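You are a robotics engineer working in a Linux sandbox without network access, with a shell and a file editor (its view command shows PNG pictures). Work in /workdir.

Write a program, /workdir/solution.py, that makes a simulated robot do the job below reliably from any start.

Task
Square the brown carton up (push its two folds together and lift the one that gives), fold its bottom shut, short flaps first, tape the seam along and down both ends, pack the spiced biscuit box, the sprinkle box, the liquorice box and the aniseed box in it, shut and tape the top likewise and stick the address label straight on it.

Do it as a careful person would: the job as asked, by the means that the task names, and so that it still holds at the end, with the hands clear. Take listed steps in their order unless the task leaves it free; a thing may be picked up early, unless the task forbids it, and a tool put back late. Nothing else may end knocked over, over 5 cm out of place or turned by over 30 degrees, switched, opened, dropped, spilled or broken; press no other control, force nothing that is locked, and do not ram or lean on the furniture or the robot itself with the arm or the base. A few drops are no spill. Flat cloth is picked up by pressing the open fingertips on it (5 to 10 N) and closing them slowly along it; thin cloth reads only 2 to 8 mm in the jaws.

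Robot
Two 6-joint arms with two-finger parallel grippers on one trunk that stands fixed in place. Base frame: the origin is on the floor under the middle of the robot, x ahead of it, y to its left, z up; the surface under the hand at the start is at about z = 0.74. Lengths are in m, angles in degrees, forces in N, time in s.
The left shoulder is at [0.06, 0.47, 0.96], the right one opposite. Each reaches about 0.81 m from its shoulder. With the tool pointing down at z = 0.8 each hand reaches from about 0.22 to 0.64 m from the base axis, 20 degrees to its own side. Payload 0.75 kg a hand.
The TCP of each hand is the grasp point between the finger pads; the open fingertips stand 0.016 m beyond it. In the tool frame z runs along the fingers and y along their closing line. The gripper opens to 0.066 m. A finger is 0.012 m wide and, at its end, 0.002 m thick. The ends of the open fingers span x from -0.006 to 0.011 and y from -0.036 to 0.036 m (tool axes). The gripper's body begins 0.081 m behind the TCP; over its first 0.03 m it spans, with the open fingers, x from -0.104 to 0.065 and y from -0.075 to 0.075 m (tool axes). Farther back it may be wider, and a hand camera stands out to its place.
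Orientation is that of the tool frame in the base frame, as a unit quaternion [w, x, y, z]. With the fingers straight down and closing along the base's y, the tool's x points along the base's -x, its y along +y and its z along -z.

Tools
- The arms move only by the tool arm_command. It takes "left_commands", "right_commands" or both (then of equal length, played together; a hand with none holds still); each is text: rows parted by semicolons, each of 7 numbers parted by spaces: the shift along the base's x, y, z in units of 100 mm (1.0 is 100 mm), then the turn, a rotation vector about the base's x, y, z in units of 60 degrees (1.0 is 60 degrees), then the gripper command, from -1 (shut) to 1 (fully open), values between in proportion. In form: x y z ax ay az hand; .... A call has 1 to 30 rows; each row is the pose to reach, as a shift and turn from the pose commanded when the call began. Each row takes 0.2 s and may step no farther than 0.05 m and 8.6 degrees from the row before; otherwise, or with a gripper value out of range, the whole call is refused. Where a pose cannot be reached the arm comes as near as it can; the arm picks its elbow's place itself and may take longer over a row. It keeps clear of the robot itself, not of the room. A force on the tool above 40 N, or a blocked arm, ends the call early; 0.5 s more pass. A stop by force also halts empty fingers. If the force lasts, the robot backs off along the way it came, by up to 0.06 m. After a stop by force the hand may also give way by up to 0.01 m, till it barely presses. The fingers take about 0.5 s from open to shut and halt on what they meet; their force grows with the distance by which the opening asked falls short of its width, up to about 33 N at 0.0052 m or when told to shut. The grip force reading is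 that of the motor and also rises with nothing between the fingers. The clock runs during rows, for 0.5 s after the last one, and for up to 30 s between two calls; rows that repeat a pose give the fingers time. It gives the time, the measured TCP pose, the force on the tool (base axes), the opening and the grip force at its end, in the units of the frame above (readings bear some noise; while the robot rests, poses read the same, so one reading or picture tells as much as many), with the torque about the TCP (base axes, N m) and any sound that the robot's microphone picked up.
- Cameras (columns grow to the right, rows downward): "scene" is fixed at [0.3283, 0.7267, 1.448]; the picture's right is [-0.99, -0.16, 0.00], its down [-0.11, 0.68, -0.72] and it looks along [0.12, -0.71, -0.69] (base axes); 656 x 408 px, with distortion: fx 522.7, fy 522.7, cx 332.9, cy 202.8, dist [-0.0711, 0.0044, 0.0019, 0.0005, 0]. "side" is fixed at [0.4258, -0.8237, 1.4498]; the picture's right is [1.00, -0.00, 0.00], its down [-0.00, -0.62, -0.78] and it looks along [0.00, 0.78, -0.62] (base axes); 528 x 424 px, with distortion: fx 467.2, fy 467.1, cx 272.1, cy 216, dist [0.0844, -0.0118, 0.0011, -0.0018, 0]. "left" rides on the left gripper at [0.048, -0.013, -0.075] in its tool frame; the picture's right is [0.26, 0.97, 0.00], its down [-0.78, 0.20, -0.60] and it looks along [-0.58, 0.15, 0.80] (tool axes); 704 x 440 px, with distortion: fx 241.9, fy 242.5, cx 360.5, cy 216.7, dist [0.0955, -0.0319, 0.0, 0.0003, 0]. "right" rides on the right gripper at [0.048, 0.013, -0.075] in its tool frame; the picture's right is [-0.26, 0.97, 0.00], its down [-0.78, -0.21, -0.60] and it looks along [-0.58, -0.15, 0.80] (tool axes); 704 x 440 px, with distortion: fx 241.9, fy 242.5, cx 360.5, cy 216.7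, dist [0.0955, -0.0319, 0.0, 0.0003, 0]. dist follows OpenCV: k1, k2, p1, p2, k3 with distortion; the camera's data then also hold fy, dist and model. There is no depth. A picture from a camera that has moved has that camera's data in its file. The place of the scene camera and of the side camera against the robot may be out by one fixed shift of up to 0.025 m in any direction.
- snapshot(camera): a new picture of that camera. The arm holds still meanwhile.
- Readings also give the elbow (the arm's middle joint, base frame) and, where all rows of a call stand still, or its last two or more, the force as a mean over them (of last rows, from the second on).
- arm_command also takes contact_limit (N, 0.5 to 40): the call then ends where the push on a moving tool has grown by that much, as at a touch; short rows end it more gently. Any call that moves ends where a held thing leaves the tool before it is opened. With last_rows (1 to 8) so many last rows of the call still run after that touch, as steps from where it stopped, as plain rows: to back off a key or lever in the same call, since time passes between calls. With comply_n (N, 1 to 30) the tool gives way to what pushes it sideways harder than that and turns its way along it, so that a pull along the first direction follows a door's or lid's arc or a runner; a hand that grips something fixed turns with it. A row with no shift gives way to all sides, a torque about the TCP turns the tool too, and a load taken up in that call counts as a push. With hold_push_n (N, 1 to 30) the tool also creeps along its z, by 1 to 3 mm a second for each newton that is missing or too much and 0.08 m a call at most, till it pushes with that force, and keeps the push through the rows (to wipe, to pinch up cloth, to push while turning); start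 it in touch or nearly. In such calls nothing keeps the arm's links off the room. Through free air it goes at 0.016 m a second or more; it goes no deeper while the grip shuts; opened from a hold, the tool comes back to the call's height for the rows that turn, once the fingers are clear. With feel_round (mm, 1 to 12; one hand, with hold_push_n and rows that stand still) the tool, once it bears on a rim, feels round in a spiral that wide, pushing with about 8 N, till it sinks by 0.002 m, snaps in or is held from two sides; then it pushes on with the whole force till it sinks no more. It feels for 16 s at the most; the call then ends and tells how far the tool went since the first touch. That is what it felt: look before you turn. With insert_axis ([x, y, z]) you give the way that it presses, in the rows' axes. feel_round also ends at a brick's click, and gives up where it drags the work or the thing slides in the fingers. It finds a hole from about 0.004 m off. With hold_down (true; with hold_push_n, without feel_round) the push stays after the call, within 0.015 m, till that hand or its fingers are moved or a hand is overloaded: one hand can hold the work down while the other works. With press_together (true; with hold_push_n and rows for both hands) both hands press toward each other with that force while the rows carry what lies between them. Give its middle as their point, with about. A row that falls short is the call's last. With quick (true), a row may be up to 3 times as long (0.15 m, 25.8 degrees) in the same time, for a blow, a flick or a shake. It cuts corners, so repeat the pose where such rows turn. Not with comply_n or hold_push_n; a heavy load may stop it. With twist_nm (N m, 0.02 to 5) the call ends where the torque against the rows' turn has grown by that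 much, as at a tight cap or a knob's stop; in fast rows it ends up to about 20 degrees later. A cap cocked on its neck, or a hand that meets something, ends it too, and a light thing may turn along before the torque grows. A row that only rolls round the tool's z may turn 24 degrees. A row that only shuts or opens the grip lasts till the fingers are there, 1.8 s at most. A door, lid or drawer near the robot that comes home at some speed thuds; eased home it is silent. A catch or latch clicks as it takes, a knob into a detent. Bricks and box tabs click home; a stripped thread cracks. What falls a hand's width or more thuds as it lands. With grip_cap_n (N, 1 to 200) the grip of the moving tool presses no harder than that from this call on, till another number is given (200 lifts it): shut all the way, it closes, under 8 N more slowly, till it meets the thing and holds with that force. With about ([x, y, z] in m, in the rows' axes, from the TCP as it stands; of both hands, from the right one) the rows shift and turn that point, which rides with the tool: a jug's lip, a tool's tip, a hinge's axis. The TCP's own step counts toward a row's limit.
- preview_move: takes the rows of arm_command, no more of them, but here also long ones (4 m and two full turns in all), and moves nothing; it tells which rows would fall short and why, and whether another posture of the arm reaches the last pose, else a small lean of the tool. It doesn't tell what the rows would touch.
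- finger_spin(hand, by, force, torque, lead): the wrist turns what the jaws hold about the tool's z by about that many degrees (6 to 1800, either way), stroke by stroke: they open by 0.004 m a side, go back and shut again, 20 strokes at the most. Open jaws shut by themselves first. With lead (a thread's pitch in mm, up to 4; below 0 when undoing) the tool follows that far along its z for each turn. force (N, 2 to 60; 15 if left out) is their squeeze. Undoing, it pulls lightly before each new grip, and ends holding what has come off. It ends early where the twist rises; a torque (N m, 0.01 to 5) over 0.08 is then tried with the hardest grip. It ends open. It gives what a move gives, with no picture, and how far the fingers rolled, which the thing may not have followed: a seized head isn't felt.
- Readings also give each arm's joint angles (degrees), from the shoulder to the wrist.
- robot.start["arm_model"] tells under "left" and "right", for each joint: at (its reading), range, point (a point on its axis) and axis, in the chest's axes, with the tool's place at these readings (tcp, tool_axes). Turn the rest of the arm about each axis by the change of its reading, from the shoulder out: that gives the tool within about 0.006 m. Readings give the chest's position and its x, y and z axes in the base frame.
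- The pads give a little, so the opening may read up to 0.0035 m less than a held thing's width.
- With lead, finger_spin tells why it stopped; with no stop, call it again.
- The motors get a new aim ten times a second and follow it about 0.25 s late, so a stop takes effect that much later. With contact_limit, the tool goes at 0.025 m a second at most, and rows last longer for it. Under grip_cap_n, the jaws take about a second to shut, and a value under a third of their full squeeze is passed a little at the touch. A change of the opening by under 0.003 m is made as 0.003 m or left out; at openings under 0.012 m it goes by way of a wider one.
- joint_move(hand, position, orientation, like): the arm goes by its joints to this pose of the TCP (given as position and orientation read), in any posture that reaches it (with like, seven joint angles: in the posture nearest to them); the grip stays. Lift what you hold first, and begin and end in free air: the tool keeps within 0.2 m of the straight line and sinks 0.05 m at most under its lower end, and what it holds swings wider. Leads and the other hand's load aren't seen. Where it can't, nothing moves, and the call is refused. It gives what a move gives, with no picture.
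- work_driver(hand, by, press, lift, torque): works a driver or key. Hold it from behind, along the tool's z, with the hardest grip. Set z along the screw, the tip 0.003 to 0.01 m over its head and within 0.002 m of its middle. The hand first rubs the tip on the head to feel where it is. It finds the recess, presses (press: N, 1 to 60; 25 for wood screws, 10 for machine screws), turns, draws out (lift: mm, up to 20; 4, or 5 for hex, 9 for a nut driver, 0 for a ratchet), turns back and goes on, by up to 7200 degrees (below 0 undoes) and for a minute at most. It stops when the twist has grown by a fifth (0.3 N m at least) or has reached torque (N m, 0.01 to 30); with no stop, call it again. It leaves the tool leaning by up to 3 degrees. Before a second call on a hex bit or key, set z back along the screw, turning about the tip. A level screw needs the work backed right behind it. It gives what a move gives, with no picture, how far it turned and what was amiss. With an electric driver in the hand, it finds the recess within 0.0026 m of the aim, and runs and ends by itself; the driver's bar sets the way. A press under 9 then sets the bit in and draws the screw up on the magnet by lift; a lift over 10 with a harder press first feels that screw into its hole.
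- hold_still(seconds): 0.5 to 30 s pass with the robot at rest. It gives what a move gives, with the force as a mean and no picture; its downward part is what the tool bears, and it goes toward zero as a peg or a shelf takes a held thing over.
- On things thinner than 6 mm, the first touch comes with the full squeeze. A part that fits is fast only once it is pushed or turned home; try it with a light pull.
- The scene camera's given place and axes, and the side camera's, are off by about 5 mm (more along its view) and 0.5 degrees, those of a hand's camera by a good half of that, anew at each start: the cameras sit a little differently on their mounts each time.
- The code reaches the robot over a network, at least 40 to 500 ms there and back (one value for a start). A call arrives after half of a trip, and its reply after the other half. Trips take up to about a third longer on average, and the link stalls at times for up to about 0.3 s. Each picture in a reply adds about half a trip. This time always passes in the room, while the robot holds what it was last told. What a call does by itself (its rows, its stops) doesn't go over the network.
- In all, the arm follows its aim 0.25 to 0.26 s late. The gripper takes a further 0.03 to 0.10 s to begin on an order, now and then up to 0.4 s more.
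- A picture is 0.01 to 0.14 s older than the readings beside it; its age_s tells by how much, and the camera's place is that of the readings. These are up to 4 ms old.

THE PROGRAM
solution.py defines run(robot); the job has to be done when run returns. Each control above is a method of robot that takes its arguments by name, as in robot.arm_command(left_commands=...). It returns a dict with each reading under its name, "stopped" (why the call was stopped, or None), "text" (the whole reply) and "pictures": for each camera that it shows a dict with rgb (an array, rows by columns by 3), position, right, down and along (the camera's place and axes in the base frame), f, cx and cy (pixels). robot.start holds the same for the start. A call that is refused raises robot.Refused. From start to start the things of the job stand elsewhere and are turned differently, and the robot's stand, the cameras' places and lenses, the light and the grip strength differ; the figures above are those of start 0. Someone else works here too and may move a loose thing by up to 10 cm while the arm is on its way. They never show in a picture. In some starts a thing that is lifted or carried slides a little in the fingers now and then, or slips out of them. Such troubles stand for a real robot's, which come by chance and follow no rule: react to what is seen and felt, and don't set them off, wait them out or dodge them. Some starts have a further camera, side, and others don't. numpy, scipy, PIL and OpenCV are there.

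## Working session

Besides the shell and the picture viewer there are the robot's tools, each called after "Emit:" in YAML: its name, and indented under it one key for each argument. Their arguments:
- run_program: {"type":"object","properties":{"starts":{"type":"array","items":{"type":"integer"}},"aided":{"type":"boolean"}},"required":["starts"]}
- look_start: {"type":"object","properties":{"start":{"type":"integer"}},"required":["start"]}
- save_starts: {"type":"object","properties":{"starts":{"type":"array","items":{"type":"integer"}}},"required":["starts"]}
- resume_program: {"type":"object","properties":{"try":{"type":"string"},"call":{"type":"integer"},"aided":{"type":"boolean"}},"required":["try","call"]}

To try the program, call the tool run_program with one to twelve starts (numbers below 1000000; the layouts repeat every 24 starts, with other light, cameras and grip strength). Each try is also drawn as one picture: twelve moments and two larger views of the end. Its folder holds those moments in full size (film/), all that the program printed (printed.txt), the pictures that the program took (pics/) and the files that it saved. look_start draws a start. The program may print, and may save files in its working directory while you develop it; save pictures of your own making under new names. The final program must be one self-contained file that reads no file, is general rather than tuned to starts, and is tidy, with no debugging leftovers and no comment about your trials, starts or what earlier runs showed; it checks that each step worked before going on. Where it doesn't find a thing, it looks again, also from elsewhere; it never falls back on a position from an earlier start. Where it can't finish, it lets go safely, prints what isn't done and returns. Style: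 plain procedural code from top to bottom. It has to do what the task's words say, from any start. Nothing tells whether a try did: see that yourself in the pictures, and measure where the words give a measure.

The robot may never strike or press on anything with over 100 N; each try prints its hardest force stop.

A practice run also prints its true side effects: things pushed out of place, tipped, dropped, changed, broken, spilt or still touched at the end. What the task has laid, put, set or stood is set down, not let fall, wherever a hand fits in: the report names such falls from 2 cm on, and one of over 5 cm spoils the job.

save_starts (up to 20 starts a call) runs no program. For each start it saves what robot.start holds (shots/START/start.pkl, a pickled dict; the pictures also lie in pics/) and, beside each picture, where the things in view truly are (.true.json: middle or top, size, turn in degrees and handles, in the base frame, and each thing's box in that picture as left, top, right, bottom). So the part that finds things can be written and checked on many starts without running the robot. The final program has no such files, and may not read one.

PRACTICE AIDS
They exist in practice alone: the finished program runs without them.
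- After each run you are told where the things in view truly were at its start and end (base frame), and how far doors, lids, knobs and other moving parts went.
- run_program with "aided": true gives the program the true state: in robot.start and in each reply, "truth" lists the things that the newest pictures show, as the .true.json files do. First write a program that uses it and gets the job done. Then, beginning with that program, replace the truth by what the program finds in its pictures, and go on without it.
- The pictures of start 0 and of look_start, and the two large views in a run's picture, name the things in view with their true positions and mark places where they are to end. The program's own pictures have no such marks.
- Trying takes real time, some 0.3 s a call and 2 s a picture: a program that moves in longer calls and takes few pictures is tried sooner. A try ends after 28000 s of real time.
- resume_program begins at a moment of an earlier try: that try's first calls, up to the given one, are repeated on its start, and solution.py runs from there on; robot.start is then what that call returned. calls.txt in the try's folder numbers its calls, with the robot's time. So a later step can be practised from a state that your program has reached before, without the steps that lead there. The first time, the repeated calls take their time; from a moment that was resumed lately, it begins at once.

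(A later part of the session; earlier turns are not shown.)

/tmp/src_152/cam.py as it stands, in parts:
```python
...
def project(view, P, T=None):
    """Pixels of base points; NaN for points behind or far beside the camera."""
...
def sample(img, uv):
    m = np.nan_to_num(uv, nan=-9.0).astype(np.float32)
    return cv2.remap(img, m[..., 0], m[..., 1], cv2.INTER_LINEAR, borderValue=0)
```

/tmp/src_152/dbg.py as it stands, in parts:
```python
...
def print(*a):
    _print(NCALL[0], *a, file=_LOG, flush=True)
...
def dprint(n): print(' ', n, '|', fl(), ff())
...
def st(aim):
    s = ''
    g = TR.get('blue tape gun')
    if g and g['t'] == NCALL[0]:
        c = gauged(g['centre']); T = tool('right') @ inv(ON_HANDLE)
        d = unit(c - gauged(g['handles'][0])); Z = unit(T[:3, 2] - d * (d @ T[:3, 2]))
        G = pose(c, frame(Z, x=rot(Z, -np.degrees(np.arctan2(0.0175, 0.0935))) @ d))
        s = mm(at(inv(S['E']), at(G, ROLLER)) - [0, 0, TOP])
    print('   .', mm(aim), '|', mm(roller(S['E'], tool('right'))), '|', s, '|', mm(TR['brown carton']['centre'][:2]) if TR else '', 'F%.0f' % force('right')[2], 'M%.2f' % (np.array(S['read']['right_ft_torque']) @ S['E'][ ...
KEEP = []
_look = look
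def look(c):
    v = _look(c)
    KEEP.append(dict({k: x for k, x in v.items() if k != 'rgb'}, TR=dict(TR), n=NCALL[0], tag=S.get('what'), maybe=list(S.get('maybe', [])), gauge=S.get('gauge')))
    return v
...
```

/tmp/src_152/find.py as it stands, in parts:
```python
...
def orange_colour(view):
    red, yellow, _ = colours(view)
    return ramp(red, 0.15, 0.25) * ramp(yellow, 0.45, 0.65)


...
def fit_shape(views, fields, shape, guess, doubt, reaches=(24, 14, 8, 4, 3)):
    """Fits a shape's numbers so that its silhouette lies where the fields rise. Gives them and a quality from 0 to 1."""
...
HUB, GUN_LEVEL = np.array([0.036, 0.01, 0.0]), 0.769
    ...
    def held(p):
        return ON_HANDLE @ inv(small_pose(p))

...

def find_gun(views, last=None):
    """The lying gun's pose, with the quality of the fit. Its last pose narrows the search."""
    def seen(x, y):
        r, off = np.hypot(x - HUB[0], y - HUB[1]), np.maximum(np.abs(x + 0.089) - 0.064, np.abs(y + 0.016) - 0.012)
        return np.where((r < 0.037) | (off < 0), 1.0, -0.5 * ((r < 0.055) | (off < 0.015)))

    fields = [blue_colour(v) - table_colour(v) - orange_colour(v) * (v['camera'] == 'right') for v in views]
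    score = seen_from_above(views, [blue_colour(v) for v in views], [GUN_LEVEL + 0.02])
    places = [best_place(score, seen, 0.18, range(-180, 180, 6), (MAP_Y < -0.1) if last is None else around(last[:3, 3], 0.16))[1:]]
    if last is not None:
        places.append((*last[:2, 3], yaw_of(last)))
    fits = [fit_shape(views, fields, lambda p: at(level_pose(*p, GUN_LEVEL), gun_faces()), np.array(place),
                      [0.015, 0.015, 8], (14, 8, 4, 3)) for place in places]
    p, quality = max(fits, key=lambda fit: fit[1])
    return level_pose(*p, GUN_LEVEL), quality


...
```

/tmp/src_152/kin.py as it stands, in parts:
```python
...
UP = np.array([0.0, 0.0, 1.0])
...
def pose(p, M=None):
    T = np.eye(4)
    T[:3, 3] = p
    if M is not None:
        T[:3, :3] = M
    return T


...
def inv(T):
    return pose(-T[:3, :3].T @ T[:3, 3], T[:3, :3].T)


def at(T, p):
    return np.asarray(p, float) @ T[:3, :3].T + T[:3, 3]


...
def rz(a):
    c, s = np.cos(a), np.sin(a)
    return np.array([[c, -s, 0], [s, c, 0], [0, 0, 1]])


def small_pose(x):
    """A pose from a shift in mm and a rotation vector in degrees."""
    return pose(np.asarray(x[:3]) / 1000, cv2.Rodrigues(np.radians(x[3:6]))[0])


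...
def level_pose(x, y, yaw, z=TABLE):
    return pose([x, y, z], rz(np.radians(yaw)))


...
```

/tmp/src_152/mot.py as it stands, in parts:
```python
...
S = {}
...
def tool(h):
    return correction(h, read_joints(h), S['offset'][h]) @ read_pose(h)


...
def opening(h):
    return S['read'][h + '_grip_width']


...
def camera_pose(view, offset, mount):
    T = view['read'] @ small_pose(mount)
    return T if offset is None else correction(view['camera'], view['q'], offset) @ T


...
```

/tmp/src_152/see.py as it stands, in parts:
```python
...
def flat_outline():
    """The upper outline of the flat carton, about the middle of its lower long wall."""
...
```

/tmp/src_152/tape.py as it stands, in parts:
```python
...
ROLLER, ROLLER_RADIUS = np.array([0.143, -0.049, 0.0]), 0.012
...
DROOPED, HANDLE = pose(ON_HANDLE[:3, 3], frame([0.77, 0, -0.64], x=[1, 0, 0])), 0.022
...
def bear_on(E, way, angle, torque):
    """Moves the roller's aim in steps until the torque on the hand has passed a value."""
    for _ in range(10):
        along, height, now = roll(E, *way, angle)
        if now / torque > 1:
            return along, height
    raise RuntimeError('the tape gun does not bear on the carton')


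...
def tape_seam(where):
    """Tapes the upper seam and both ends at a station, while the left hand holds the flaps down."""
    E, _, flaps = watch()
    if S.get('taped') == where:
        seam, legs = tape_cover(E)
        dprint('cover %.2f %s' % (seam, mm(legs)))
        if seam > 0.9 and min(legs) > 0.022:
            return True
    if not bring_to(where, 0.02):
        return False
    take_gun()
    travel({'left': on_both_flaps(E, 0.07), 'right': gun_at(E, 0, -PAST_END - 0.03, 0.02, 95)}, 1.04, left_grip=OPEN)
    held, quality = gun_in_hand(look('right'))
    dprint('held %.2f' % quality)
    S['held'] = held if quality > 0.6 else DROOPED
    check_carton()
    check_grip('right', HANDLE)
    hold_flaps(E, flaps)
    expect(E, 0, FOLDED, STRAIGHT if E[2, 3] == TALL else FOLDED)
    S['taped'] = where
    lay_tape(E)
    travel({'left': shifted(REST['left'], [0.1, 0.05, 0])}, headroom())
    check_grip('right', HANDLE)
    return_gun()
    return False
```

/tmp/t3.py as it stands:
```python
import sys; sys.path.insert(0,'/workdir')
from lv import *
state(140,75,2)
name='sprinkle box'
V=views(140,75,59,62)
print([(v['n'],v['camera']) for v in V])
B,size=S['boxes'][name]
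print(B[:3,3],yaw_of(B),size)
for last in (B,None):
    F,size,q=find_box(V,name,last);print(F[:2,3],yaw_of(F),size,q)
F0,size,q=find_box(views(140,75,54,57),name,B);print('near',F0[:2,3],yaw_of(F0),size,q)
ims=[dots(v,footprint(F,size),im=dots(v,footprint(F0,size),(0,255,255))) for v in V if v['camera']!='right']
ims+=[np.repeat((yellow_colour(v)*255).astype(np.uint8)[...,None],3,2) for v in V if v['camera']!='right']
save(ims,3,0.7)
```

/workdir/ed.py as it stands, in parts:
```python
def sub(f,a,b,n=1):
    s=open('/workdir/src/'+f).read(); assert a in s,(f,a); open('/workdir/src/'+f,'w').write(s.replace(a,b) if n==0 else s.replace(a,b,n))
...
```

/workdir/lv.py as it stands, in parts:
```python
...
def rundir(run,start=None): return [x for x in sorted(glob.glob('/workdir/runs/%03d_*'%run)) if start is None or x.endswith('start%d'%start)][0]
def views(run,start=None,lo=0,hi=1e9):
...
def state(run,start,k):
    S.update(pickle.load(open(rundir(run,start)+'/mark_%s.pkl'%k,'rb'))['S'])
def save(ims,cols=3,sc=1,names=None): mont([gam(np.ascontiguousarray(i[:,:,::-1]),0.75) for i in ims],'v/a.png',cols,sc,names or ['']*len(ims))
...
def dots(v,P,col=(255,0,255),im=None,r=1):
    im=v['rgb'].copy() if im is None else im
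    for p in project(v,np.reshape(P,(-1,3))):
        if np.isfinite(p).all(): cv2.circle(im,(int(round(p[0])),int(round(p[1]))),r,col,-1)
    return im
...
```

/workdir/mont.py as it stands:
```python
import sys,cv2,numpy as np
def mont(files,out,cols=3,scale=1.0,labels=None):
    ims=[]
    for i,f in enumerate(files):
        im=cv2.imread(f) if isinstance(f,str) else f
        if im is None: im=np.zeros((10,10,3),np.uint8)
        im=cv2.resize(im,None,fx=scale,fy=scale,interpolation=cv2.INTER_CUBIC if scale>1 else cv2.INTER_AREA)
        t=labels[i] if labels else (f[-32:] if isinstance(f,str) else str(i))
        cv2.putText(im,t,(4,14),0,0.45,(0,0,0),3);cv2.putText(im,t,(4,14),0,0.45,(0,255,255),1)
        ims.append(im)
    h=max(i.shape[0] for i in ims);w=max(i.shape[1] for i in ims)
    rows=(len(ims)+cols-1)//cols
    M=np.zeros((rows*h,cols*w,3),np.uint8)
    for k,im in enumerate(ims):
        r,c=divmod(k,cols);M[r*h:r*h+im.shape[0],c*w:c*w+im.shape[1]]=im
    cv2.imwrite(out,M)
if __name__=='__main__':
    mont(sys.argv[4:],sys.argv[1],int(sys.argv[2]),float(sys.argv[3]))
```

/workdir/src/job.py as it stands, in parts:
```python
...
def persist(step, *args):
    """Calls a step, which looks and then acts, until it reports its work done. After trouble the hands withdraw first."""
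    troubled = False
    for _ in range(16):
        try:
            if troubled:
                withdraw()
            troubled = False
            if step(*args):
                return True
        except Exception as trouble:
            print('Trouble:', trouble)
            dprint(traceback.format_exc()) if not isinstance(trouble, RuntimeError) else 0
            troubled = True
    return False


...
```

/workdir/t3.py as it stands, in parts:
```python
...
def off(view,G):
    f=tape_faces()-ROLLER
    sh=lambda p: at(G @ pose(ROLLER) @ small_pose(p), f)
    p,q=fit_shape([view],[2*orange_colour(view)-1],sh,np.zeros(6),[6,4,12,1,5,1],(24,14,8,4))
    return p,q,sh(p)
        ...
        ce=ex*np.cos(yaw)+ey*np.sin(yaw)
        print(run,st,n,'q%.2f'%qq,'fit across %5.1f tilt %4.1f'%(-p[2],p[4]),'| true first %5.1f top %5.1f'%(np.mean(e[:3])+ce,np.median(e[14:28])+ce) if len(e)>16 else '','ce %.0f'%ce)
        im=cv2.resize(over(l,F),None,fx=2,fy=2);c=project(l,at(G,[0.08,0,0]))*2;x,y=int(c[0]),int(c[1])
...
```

View /workdir/v/a.png

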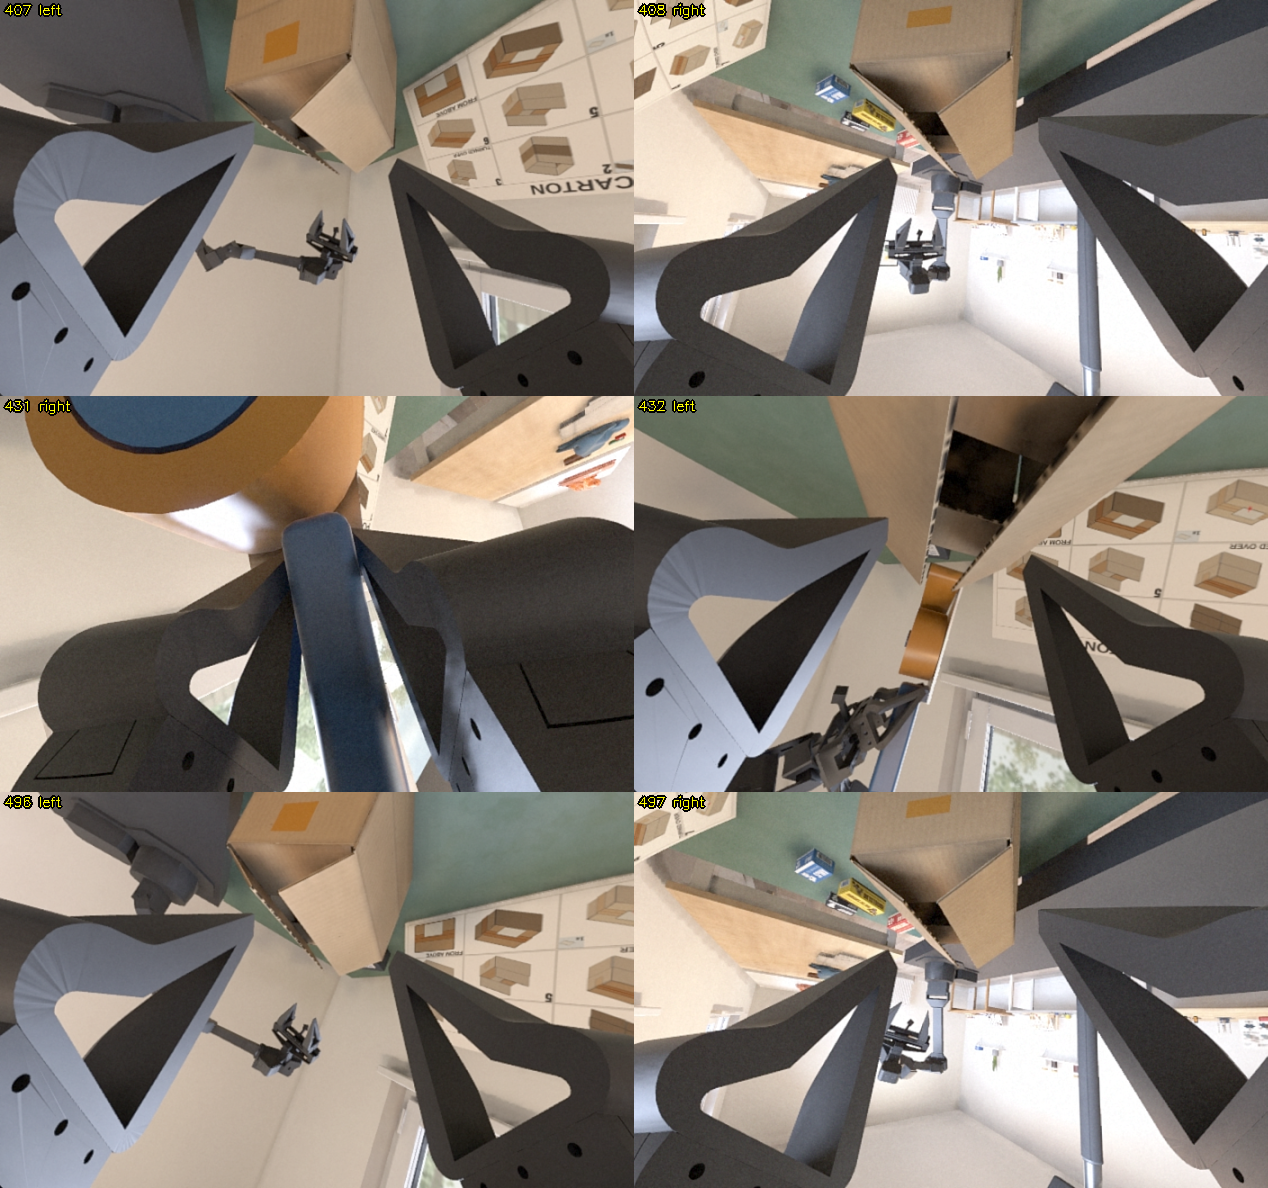

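```bash
cd /workdir && python3 - <<'E'
s=open('t3.py').read()
s=s.replace("[6,4,12,1,5,1]","[6,10,12,5,5,3]")
s=s.replace("""'fit across %5.1f tilt %4.1f'%(-p[2],p[4])""","""'fit x%5.1f y%5.1f across %5.1f rot %4.1f %4.1f %4.1f'%(p[0],p[1],-p[2],*p[3:]), 'q',r['q'].round()[3:], 'droop %.0f'%np.degrees(np.arctan2(held[0,2],-held[2,2])), 'true al %.0f z %.0f'%tuple(np.mean([[int(x.split()[11+k])-int(x.split()[7+k]) for k in (0,1)] for x in rows[:3]],0)) if rows else ''""")
s=s.replace("""'| true first %5.1f top %5.1f'%(np.mean(e[:3])+ce,np.median(e[14:28])+ce) if len(e)>16 else '','ce %.0f'%ce""","""'| %3.0f %3.0f'%(np.mean(e[:3])+ce,np.median(e[14:28])+ce) if len(e)>16 else ''""")
open('t3.py','w').write(s)
E
python3 t3.py; python3 - <<'E'
from lv import *
for r,s in ((153,1044),(153,1052),(153,1049),(143,1013),(143,85)):
    state(r,s,8); print(s,S['offset']['right'].round(1),S['mount']['right'].round(1),'L',S['offset']['left'].round(1))
E
```

```text
143 1008 250 q0.68 fit x -0.1 y  8.2 across   1.0 rot -1.1  0.2 -1.3 q [ 30.  69. -34.] droop 38 true al 0 z -1 |  -1  -4
143 1008 654 q0.85 fit x  1.5 y  7.3 across   2.0 rot -0.5  0.5 -1.7 q [ 51.  41. -60.] droop 47 true al 0 z -2 |  -3   3
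143 1010 217 q0.86 fit x  0.5 y  3.6 across   0.3 rot  1.9  0.7 -0.6 q [ 26.  68. -29.] droop 50 true al 1 z -0 |  -4 -12
143 1010 563 q0.86 fit x -0.1 y  3.7 across   1.2 rot  1.4  0.9 -0.7 q [ 30.  53. -36.] droop 50 true al 2 z -6 |  -2  -5
143 1013 283 q0.91 fit x -0.6 y -0.6 across   4.1 rot  1.8  1.2 -0.1 q [ 30.  67. -31.] droop 50 true al 2 z 1 |  -1  -9
143 1013 665 q0.93 fit x -2.7 y  0.5 across  10.7 rot  1.8  4.1  0.0 q [ 31.  51. -34.] droop 47 true al 2 z 3 |   9   7
143 1014 259 q0.75 fit x -3.5 y  8.6 across   3.6 rot  1.3  2.8 -0.6 q [ 26.  65. -35.] droop 35 true al 0 z 2 |   1   7
143 1014 580 q0.88 fit x -4.8 y  8.2 across   7.9 rot  1.4  3.5 -0.8 q [ 53.  36. -64.] droop 35 true al -1 z 2 |   6   9
143 1016 348 q0.82 fit x -0.5 y 10.5 across   4.1 rot  0.2  3.4 -1.4 q [ 24.  66. -30.] droop 35 true al -2 z -1 |   3   5
143 1016 675 q0.84 fit x -1.3 y  9.9 across   8.7 rot  0.4  3.7 -1.6 q [ 51.  38. -60.] droop 36 true al -2 z -1 |   7  10
143 1018 210 q0.86 fit x  1.4 y  6.4 across   1.2 rot -0.3  1.9 -1.4 q [ 25.  68. -39.] droop 37 true al -2 z -2 |   3  -0
143 1018 531 q0.90 fit x  1.9 y  1.7 across   1.1 rot  1.6  0.4 -1.3 q [ 45.  45. -60.] droop 38 true al -2 z -3 |   3   3
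143 73 221 q0.84 fit x -1.0 y  1.6 across   7.0 rot  0.9  2.8 -0.9 q [ 24.  64. -31.] droop 49 true al -0 z 1 |   4  -5
143 73 544 q0.87 fit x -0.6 y  2.0 across   6.0 rot  1.3  1.7 -1.1 q [ 30.  46. -40.] droop 50 true al 0 z 0 |   4  -5
143 75 223 q0.81 fit x  1.4 y  2.8 across   0.7 rot -2.1  2.0 -1.0 q [ 27.  66. -35.] droop 40 true al -1 z -2 |   2   1
143 75 545 q0.88 fit x  1.6 y  1.1 across   1.7 rot  1.9  0.8 -0.9 q [ 44.  39. -56.] droop 39 true al 0 z -2 |   4   1
143 85 250 q0.74 fit x  0.7 y  4.1 across   3.9 rot -0.1  1.5 -1.3 q [ 20.  66. -30.] droop 38 true al -1 z -2 |   5   2
143 85 561 q0.85 fit x  0.2 y  4.1 across   8.2 rot  2.9  2.7 -1.6 q [ 42.  40. -55.] droop 35 true al -2 z -2 |   9  21
143 85 668 q0.88 fit x  0.9 y  3.7 across   1.7 rot -0.2  0.4 -1.6 q [ 48.  38. -61.] droop 46 true al -2 z -3 |   3  -6
143 89 261 q0.72 fit x  1.3 y  7.5 across   0.6 rot -0.4  0.9 -1.5 q [ 20.  67. -33.] droop 36 true al -1 z -3 |  -2   3
143 89 366 q0.87 fit x  2.2 y  5.0 across   2.5 rot  1.5  1.1 -1.7 q [ 35.  50. -47.] droop 38 true al -0 z -3 |  -3   8
143 89 682 q0.83 fit x  1.1 y  5.6 across   4.9 rot  1.7  2.0 -1.5 q [ 43.  38. -58.] droop 35 true al 0 z -1 |   2  13
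143 95 268 q0.87 fit x -0.3 y  3.6 across   0.4 rot  2.3  0.7 -0.9 q [ 29.  68. -33.] droop 51 true al -2 z -3 |  -5  -8
143 95 731 q0.86 fit x -0.6 y  4.0 across   1.9 rot  2.7  1.0 -1.1 q [ 32.  52. -40.] droop 50 true al -3 z -3 |   0  -3
153 1044 315 q0.86 fit x -5.9 y  8.3 across  14.4 rot -0.5  5.4 -0.2 q [ 26.  65. -38.] droop 35 true al -12 z -1 |  11  17
153 1044 431 q0.87 fit x -6.0 y  6.9 across  15.7 rot  0.1  4.6 -0.5 q [ 42.  48. -53.] droop 35 true al -11 z -3 |  10  19
153 1044 540 q0.86 fit x -6.0 y  6.3 across  16.0 rot  0.3  4.8 -0.4 q [ 42.  47. -53.] droop 35 true al -11 z -1 |  11  17
153 1049 286 q0.80 fit x  1.3 y  4.0 across  -0.4 rot  0.1  0.7 -1.1 q [ 20.  67. -33.] droop 37 true al -4 z -1 |   1   4
153 1052 266 q0.84 fit x  0.1 y  6.2 across   5.6 rot  2.3  2.9 -1.1 q [ 25.  68. -32.] droop 48 true al -1 z -1 |  -0  -6
153 1052 592 q0.83 fit x -0.1 y  7.0 across   6.3 rot  0.6  3.3 -0.9 q [ 30.  51. -40.] droop 47 true al -1 z -2 |   4   2
153 1052 705 q0.87 fit x  1.1 y  5.6 across   3.2 rot  1.3  1.4 -1.2 q [ 33.  48. -43.] droop 51 true al -1 z -3 |   1  -2
1044 [ 0.4 -0.4  0.2 -1.2  1.8  5.4  0.6  2.2  0.5] [-0.5  4.2 -5.4 -0.1  0.1  0.1] L [-0.  -0.4 -0.4 -0.4  2.3 -1.7 -0.1 -3.6  0.4]
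1052 [-0.2 -0.1  0.  -0.6 -1.  -0.3  0.2  3.7  0.2] [-3.1  0.6 -1.5 -0.2 -0.1 -0. ] L [-0.  -0.1 -0.3  0.7 -1.4 -1.  -1.3  0.7  0.4]
1049 [-1.5 -0.  -0.4  4.   1.3  1.1  3.   0.3  0.1] [-0.5 -0.5 -1.7 -0.2  0.3  0.3] L [ 0.3 -0.   0.1  0.7 -4.5  1.6 -5.5  2.5 -0. ]
1013 [ 0.9  0.5 -0.1 -4.5  1.7 -3.3  2.7  4.7 -0.4] [ 1.5 -1.4  8.2 -0.1 -0.2 -0.2] L [ 0.4  0.3 -0.3 -1.   2.2 -0.5  2.1 -0.9  0.3]
85 [-1.7 -0.7  0.7  4.8  0.7 -2.1  1.  -3.2  0.7] [-1.5  0.2 -2.  -0.   0.3  0.2] L [-0.9 -0.4  0.1  3.8 -0.8 -0.6 -0.   1.4  0.7]
```

```bash
cd /workdir && cat > t4.py <<'E'
from lv import *
state(153,1044,1)
V=views(153,1044,0,26)
C=level_pose(*S['maybe'][0][1][:3])
ims=[];names=[]
for v in V:
    v['T']=camera_pose(v,S['offset'].get(v['camera']),S['mount'][v['camera']])
    if v['camera']!='left':
        ims.append(dots(v,at(C,flat_outline()[:,0])));names.append('%s %s'%(v['camera'],v.get('q',np.zeros(1)).round()))
save(ims[1:],3,0.75,names[1:])
E
python3 t4.py
```

```text
(no output)
```

View /workdir/v/a.png

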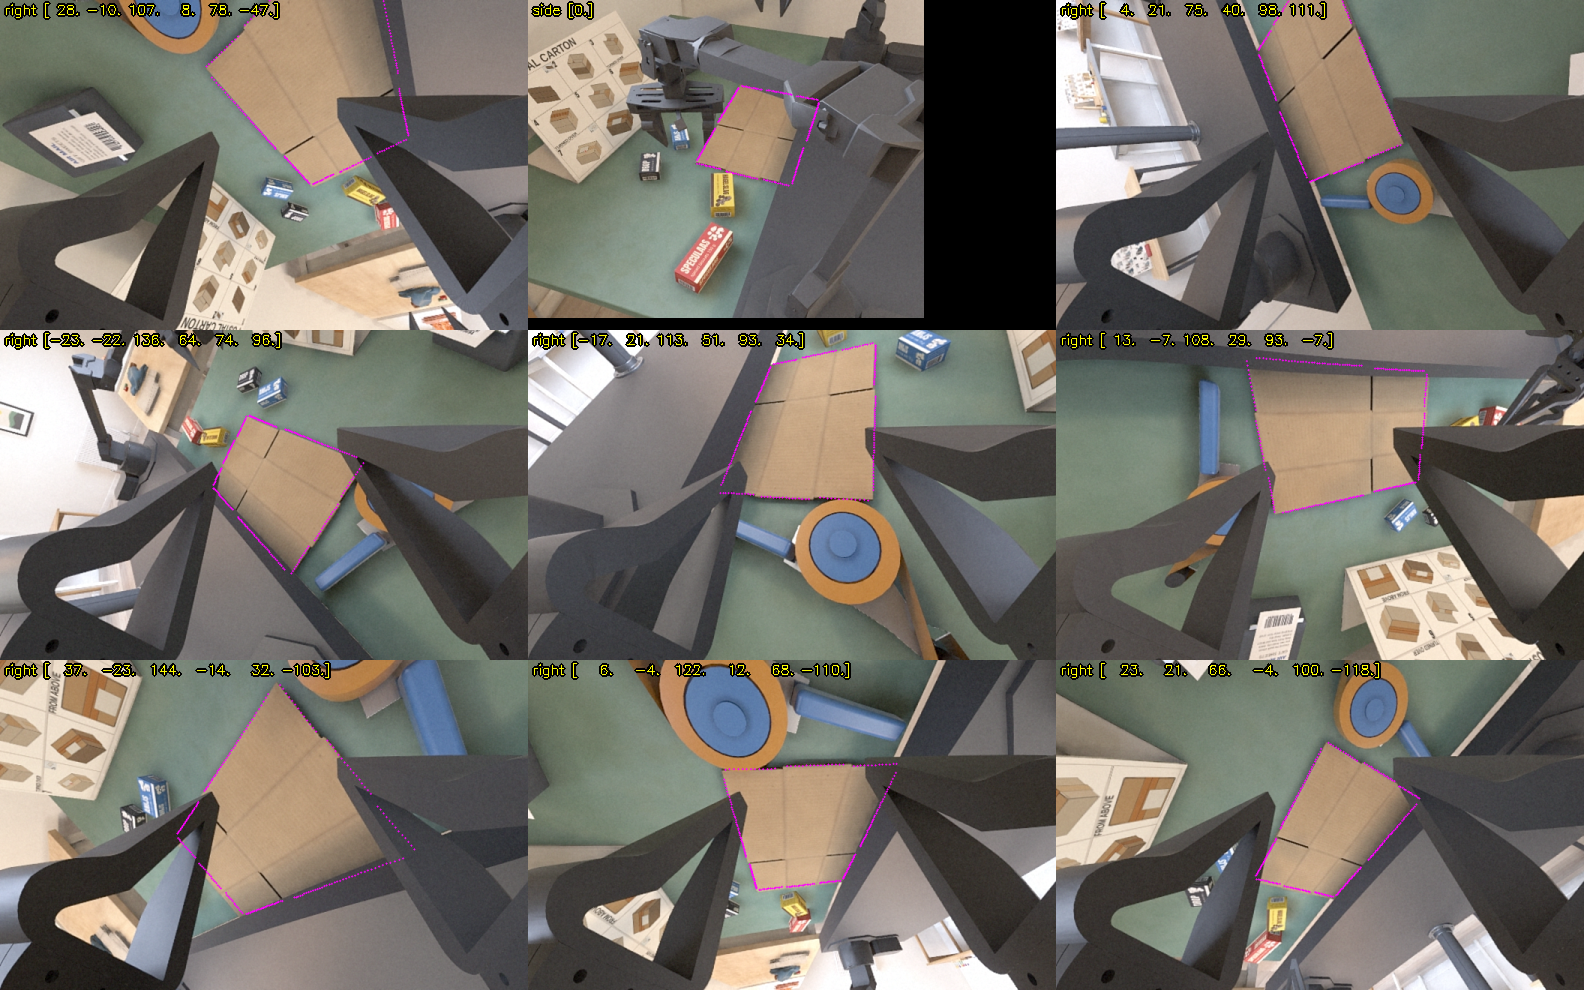

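```bash
cd /workdir && for f in runs/153_start1052 runs/143_start1013; do awk '/pressed/{n++} n==1 && /^[0-9]+ +\. /' $f/log.txt | head -26 | cut -c1-90; echo; done; grep -h "does not bear" runs/1[34]*/log.txt runs/15[01]*/log.txt runs/152*/printed.txt | wc -l; grep -l "does not bear" runs/1[34]*/log.txt runs/15[01]*/log.txt runs/152*/printed.txt runs/142*/printed.txt
```

```text
286    . 2 -146 -75 | -4 -145 -81 | 1 -146 -81 | 321 -163 F-5 M-0.04 
287    . 4 -148 -73 | 0 -146 -77 | 4 -147 -78 | 321 -163 F-6 M-0.00 
288    . 4 -128 -73 | -3 -137 -83 | 2 -137 -84 | 321 -163 F-4 M-0.20 
289    . 6 -124 -73 | -2 -136 -84 | 2 -139 -85 | 321 -163 F-3 M-0.24 
290    . 7 -120 -73 | -1 -134 -83 | 2 -137 -85 | 321 -163 F-4 M-0.39 
291    . 8 -116 -73 | 0 -133 -84 | 2 -137 -86 | 321 -163 F-4 M-0.49 
292    . 8 -112 -73 | 0 -132 -84 | 3 -137 -86 | 321 -163 F-4 M-0.54 
293    . 7 -108 -73 | 0 -129 -83 | 2 -137 -86 | 321 -163 F-4 M-0.57 
294    . 7 -104 -73 | 1 -126 -83 | 4 -138 -88 | 321 -163 F-3 M-0.57 
295    . 7 -100 -73 | 0 -124 -83 | 2 -137 -88 | 321 -163 F-2 M-0.71 
296    . 7 -100 -23 | -2 -121 -37 | -1 -138 -43 | 321 -163 F-8 M-0.66 rip
297    . 8 -100 8 | -0 -122 -6 | 2 -138 -12 | 321 -163 F-7 M-0.63 rip
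298    . 8 -101 15 | 2 -117 8 | 4 -132 2 | 321 -163 F-7 M-0.44 
299    . 7 -102 22 | 2 -107 16 | 5 -108 13 | 321 -163 F-8 M-0.08 
300    . 6 -94 22 | 4 -95 12 | 7 -96 10 | 321 -163 F-0 M0.15 
301    . 3 -94 14 | 3 -93 13 | 6 -94 10 | 321 -163 F3 M0.21 
302    . 1 -92 10 | 3 -93 12 | 7 -95 9 | 321 -163 F4 M0.28 rip
303    . -0 -90 6 | 3 -92 12 | 8 -92 10 | 321 -163 F6 M0.38 
304    . -2 -39 6 | 0 -39 12 | 4 -39 10 | 321 -163 F5 M0.38 rip
307    . -2 21 6 | -0 22 12 | 4 21 10 | 321 -163 F4 M0.41 rip, rip
308    . -2 79 6 | -1 79 12 | 3 78 9 | 321 -163 F3 M0.37 rip
309    . -2 79 10 | -2 78 12 | -7 79 11 | 321 -164 F-2 M0.06 rip, rip
310    . -1 79 14 | -3 78 10 | -12 76 11 | 321 -164 F-3 M0.10 
311    . 1 81 10 | -0 79 10 | -8 77 11 | 321 -164 F-1 M-0.19 
312    . 1 83 6 | 1 79 10 | -6 78 10 | 321 -164 F-0 M-0.41 
321    . 1 112 6 | 0 106 9 | -8 104 12 | 321 -164 F-2 M-0.37 rip

304    . 3 -150 -77 | -3 -149 -81 | -2 -147 -80 | 327 -165 F-6 M0.03 
305    . 5 -148 -75 | -1 -146 -79 | 2 -144 -78 | 327 -165 F-6 M0.02 
306    . 5 -128 -75 | 1 -138 -86 | 2 -136 -86 | 327 -165 F-3 M-0.21 
307    . 5 -124 -75 | -1 -138 -86 | 0 -136 -85 | 327 -165 F-4 M-0.26 
308    . 5 -120 -75 | -2 -136 -86 | -0 -135 -85 | 327 -165 F-5 M-0.57 
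309    . 7 -116 -75 | -2 -136 -85 | -2 -136 -86 | 327 -165 F-4 M-0.50 
310    . 8 -112 -75 | -0 -134 -85 | 2 -136 -87 | 327 -165 F-3 M-0.58 
311    . 8 -108 -75 | 0 -132 -85 | -1 -135 -86 | 327 -165 F-3 M-0.61 
312    . 8 -104 -75 | -0 -131 -85 | 1 -136 -87 | 327 -165 F-3 M-0.78 
313    . 8 -104 -25 | -2 -129 -40 | -3 -135 -43 | 327 -165 F-8 M-0.75 rip
314    . 9 -104 9 | 1 -128 -1 | -1 -135 -3 | 327 -165 F-7 M-0.73 rip
315    . 8 -105 16 | 3 -120 10 | 5 -126 7 | 327 -165 F-5 M-0.30 rip
316    . 6 -106 23 | 3 -109 17 | 3 -106 16 | 327 -165 F-6 M0.13 
317    . 5 -98 23 | 3 -99 13 | 3 -97 12 | 327 -165 F-0 M0.11 
318    . 3 -98 15 | 2 -97 10 | 2 -95 9 | 327 -165 F1 M0.21 
319    . 2 -96 11 | 3 -97 10 | 2 -93 9 | 327 -165 F2 M0.23 rip
320    . 0 -94 7 | 4 -96 10 | 2 -93 8 | 327 -165 F5 M0.31 
321    . -2 -92 3 | 4 -93 9 | 2 -90 9 | 327 -165 F6 M0.39 
322    . -4 -39 3 | 0 -40 9 | -0 -36 9 | 327 -165 F5 M0.36 rip, rip
325    . -4 21 3 | 1 20 10 | -3 25 9 | 327 -165 F5 M0.39 rip, rip
326    . -4 81 3 | 1 81 10 | -2 85 9 | 327 -165 F6 M0.42 rip, rip
327    . -5 81 7 | -3 80 11 | -12 83 11 | 327 -165 F0 M-0.04 
328    . -3 81 11 | -5 79 10 | -16 80 11 | 327 -165 F-3 M0.01 rip
329    . -0 83 7 | -1 81 9 | -13 83 10 | 327 -165 F-1 M-0.31 
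330    . 0 85 3 | 1 81 8 | -11 83 10 | 327 -165 F2 M-0.56 
340    . -1 112 3 | -0 104 7 | -13 104 11 | 327 -165 F-0 M-0.58 rip

7
runs/134_start36/log.txt
runs/143_start89/log.txt
```

```bash
cd /workdir && cat > t5.py <<'E'
from lv import *
ims=[]
for run,st in ((153,1052),(153,1049)):
    state(run,st,8)
    L=open(rundir(run,st)+'/log.txt').read().split('\n')
    n=[int(l.split()[0]) for l in L if 'search tape gun' in l][0]
    v=[v for v in views(run,st,n-4,n) if v['camera']=='right'][-1]
    G=find_gun([v],S['tape gun'])[0]
    X,Y=np.meshgrid(np.arange(-0.03,0.2,0.0003),np.arange(0.08,-0.1,-0.0003))
    for z in (-0.024,0.024):
        im=sample(v['rgb'],project(v,at(G,np.stack([X,Y,np.full(X.shape,z)],-1))))
        cv2.circle(im,(int((ROLLER[0]+0.03)/0.0003),int((0.08-ROLLER[1])/0.0003)),40,(255,0,255),1)
        ims.append(im)
save(ims,2,1)
E
python3 t5.py; grep -n "STEEP" /tmp/src_*/tape.py | grep "PAST_END, LEG" | tail -5; ls /tmp/src_* -d
```

```text
/tmp/src_w14/tape.py:8:PAST_END, LEG, STEEP, LOW = END + ROLLER_RADIUS, 0.075, 100, 25
/tmp/src_w15/tape.py:8:PAST_END, LEG, STEEP, LOW = END + ROLLER_RADIUS, 0.075, 100, 25
/tmp/src_w16/tape.py:10:PAST_END, LEG, STEEP, LOW = END + ROLLER_RADIUS, 0.075, 100, 25
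/tmp/src_w16a/tape.py:8:PAST_END, LEG, STEEP, LOW = END + ROLLER_RADIUS, 0.075, 100, 25
/tmp/src_w18/tape.py:10:PAST_END, LEG, STEEP, LOW = END + ROLLER_RADIUS, 0.075, 100, 25
/tmp/src_152
/tmp/src_w14
/tmp/src_w15
/tmp/src_w16
/tmp/src_w16a
/tmp/src_w18
```

View /workdir/v/a.png

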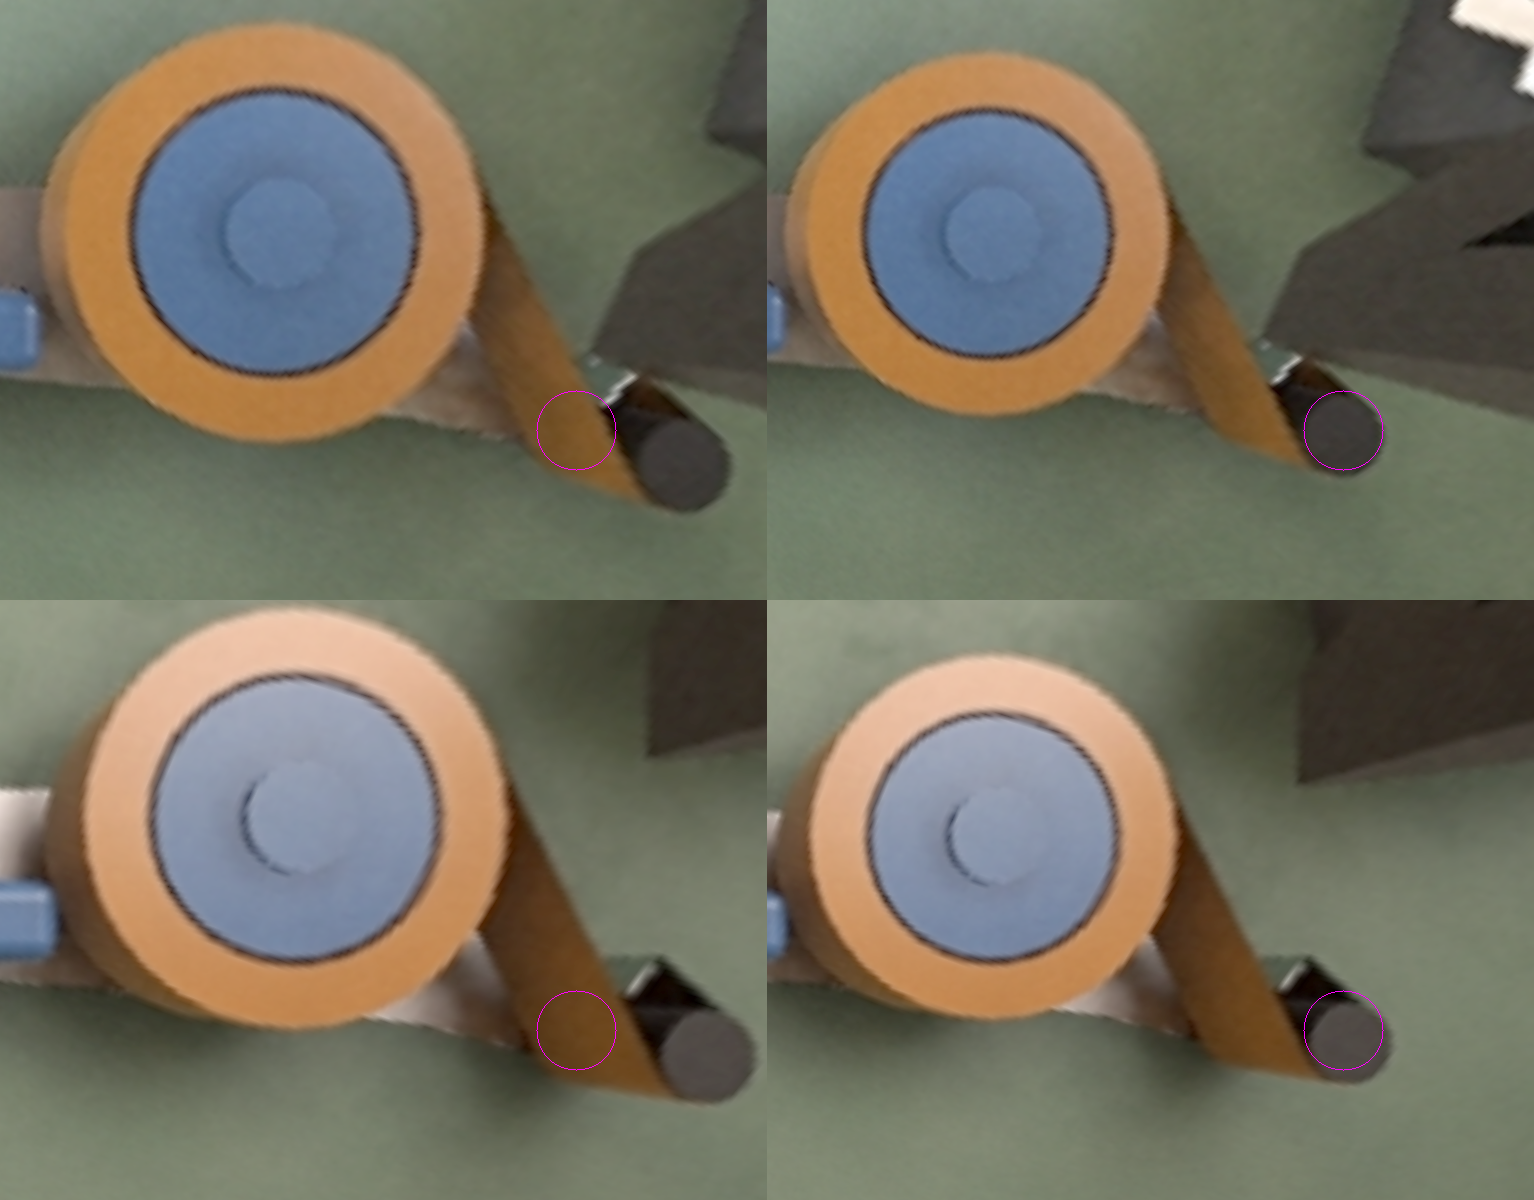

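```bash
cd /workdir && python3 - <<'E'
from ed import *
sub('find.py','''def find_gun(views, last=None):''','''def gun_head_on(view, G):
    """Corrects the pose G of the raised gun sideways, from a picture along the seam. Gives it with the quality of the fit."""
    line = [ROLLER + [0.011, 0, 0]] + [HUB + 0.053 * rz(a)[:, 0] for a in np.radians(np.arange(45, 406, 30))]
    tape = np.array([[a, b, b, a] for a, b in zip(line, line[1:])]) + np.outer([-1, -1, 1, 1], 0.024 * UP) - ROLLER
    p, quality = fit_shape([view], [2 * orange_colour(view) - 1], lambda p: at(G @ pose(ROLLER) @ small_pose(p), tape),
                           np.zeros(6), [6, 10, 12, 2, 5, 2], (24, 14, 8, 4))
    dprint('head on %.2f %s' % (quality, p.round(1)))
    return G @ pose(ROLLER) @ small_pose(p * [0, 0, 0.8, 0, 0.8, 0]) @ pose(-ROLLER), quality


def find_gun(views, last=None):''')
sub('tape.py','''    S['held'] = held if quality > 0.6 else DROOPED
''','''    S['held'] = held if quality > 0.6 else DROOPED
    G, quality = gun_head_on(look('left'), tool('right') @ inv(S['held']))
    if quality > 0.6:
        S['held'] = inv(G) @ tool('right')
''')
sub('tape.py',"for _ in range(10):\n        along","for _ in range(16):\n        along")
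sub('dbg.py',"S['read'].get('heard') or '')\nKEEP","'g%.1f' % (1000 * opening('right')), S['read'].get('heard') or '')\nKEEP")
E
python3 build.py stop=9 @153:1044:8
```

```text
resume 153_start1044 272
```

Emit:
resume_program:
  try: "153_start1044"
  call: 272
  aided: true

```text
start 1044: the program ran to its end; ended at 2296 s after 909 calls; force stops 0; side effects: none; picture: runs/154_start1044/film.png
truly, at the start (base frame, m): brown carton middle [0.286, -0.036, 0.742], turned -90.0 degrees; spiced biscuit box middle [0.284, 0.355, 0.76], turned -101.0 degrees; brown carton inside top [0.241, -0.036, 0.828], turned -90.0 degrees; sprinkle box middle [0.309, 0.181, 0.76], turned 111.0 degrees; liquorice box middle [0.524, 0.142, 0.755], turned -66.0 degrees; aniseed box middle [0.502, 0.004, 0.756], turned -58.0 degrees; address label middle [0.641, -0.363, 0.815], turned -111.0 degrees; brown carton front top flap middle [0.38, -0.036, 0.742], turned to 0.0 degrees (shut 90.0, open 0.0); brown carton back top flap middle [0.379, -0.206, 0.752], turned to 0.0 degrees (shut 90.0, open 0.0); brown carton back wall middle [0.286, -0.206, 0.752], turned to 178.0 degrees (shut 90.0, open 0.0); brown carton left top flap middle [0.376, -0.001, 0.749], turned to 0.0 degrees (shut 90.0, open 0.0); brown carton left wall middle [0.286, -0.001, 0.749], turned to 2.0 degrees (shut 90.0, open 0.0); brown carton front bottom flap middle [0.192, -0.036, 0.742], turned to 0.0 degrees (shut 90.0, open 0.0); brown carton back bottom flap middle [0.192, -0.206, 0.752], turned to 0.0 degrees (shut 90.0, open 0.0); brown carton left bottom flap middle [0.196, -0.001, 0.749], turned to 0.0 degrees (shut 90.0, open 0.0); blue tape gun middle [0.35, -0.4,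 0.769], turned -14.0 degrees
truly, at the end (base frame, m): brown carton middle [0.334, -0.16, 0.876], turned -41.0 degrees; spiced biscuit box middle [0.284, 0.355, 0.76], turned -101.0 degrees; brown carton inside top [0.39, -0.095, 0.921], turned -41.0 degrees; sprinkle box middle [0.426, 0.324, 0.76], turned 158.0 degrees; liquorice box middle [0.464, 0.423, 0.755], turned -7.0 degrees; aniseed box middle [0.543, 0.28, 0.756], turned 69.0 degrees; address label middle [0.641, -0.363, 0.815], turned -111.0 degrees; brown carton front bottom flap middle [0.362, -0.128, 0.927], turned to 90.2 degrees (shut 90.0, open 0.0); brown carton right bottom flap middle [0.452, -0.147, 0.923], turned to 90.0 degrees (shut 90.0, open 0.0); brown carton right wall middle [0.484, -0.176, 0.876], turned to 88.4 degrees (shut 90.0, open 0.0); brown carton back bottom flap middle [0.423, -0.065, 0.927], turned to 90.3 degrees (shut 90.0, open 0.0); brown carton left bottom flap middle [0.332, -0.046, 0.923], turned to 90.0 degrees (shut 90.0, open 0.0); brown carton front top flap middle [0.334, -0.16, 0.783], turned to 1.1 degrees (shut 90.0, open 0.0); brown carton right top flap middle [0.484, -0.176, 0.787], turned to -0.0 degrees (shut 90.0, open 0.0); blue tape gun middle [0.41, -0.441, 0.769], turned -32.0 degrees; brown carton left wall middle [0.3, -0.016, 0.876], turned to 88.4 degrees (shut 90.0, open 0.0)
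truly, parts that move: brown carton front top flap turns from 90 (shut) to 0 (open) degrees: 0 at the start, -0.8 to 3.5 on the way, 1.1 at the end; brown carton back top flap turns from 90 (shut) to 0 (open) degrees: 0 at the start, -0.8 to 4.4 on the way, 0.3 at the end; brown carton back wall turns from 90 (shut) to 0 (open) degrees: 178 at the start, 45 to 178 on the way, 91.6 at the end; brown carton left top flap turns from 90 (shut) to 0 (open) degrees: 0 at the start, 0 to 0 on the way, -0 at the end; brown carton left wall turns from 90 (shut) to 0 (open) degrees: 2 at the start, 2 to 135 on the way, 88.4 at the end; brown carton front bottom flap turns from 90 (shut) to 0 (open) degrees: 0 at the start, -3 to 90.3 on the way, 90.2 at the end; brown carton back bottom flap turns from 90 (shut) to 0 (open) degrees: 0 at the start, -12.3 to 90.3 on the way, 90.3 at the end; brown carton left bottom flap turns from 90 (shut) to 0 (open) degrees: 0 at the start, -1.3 to 115.8 on the way, 90 at the end
```

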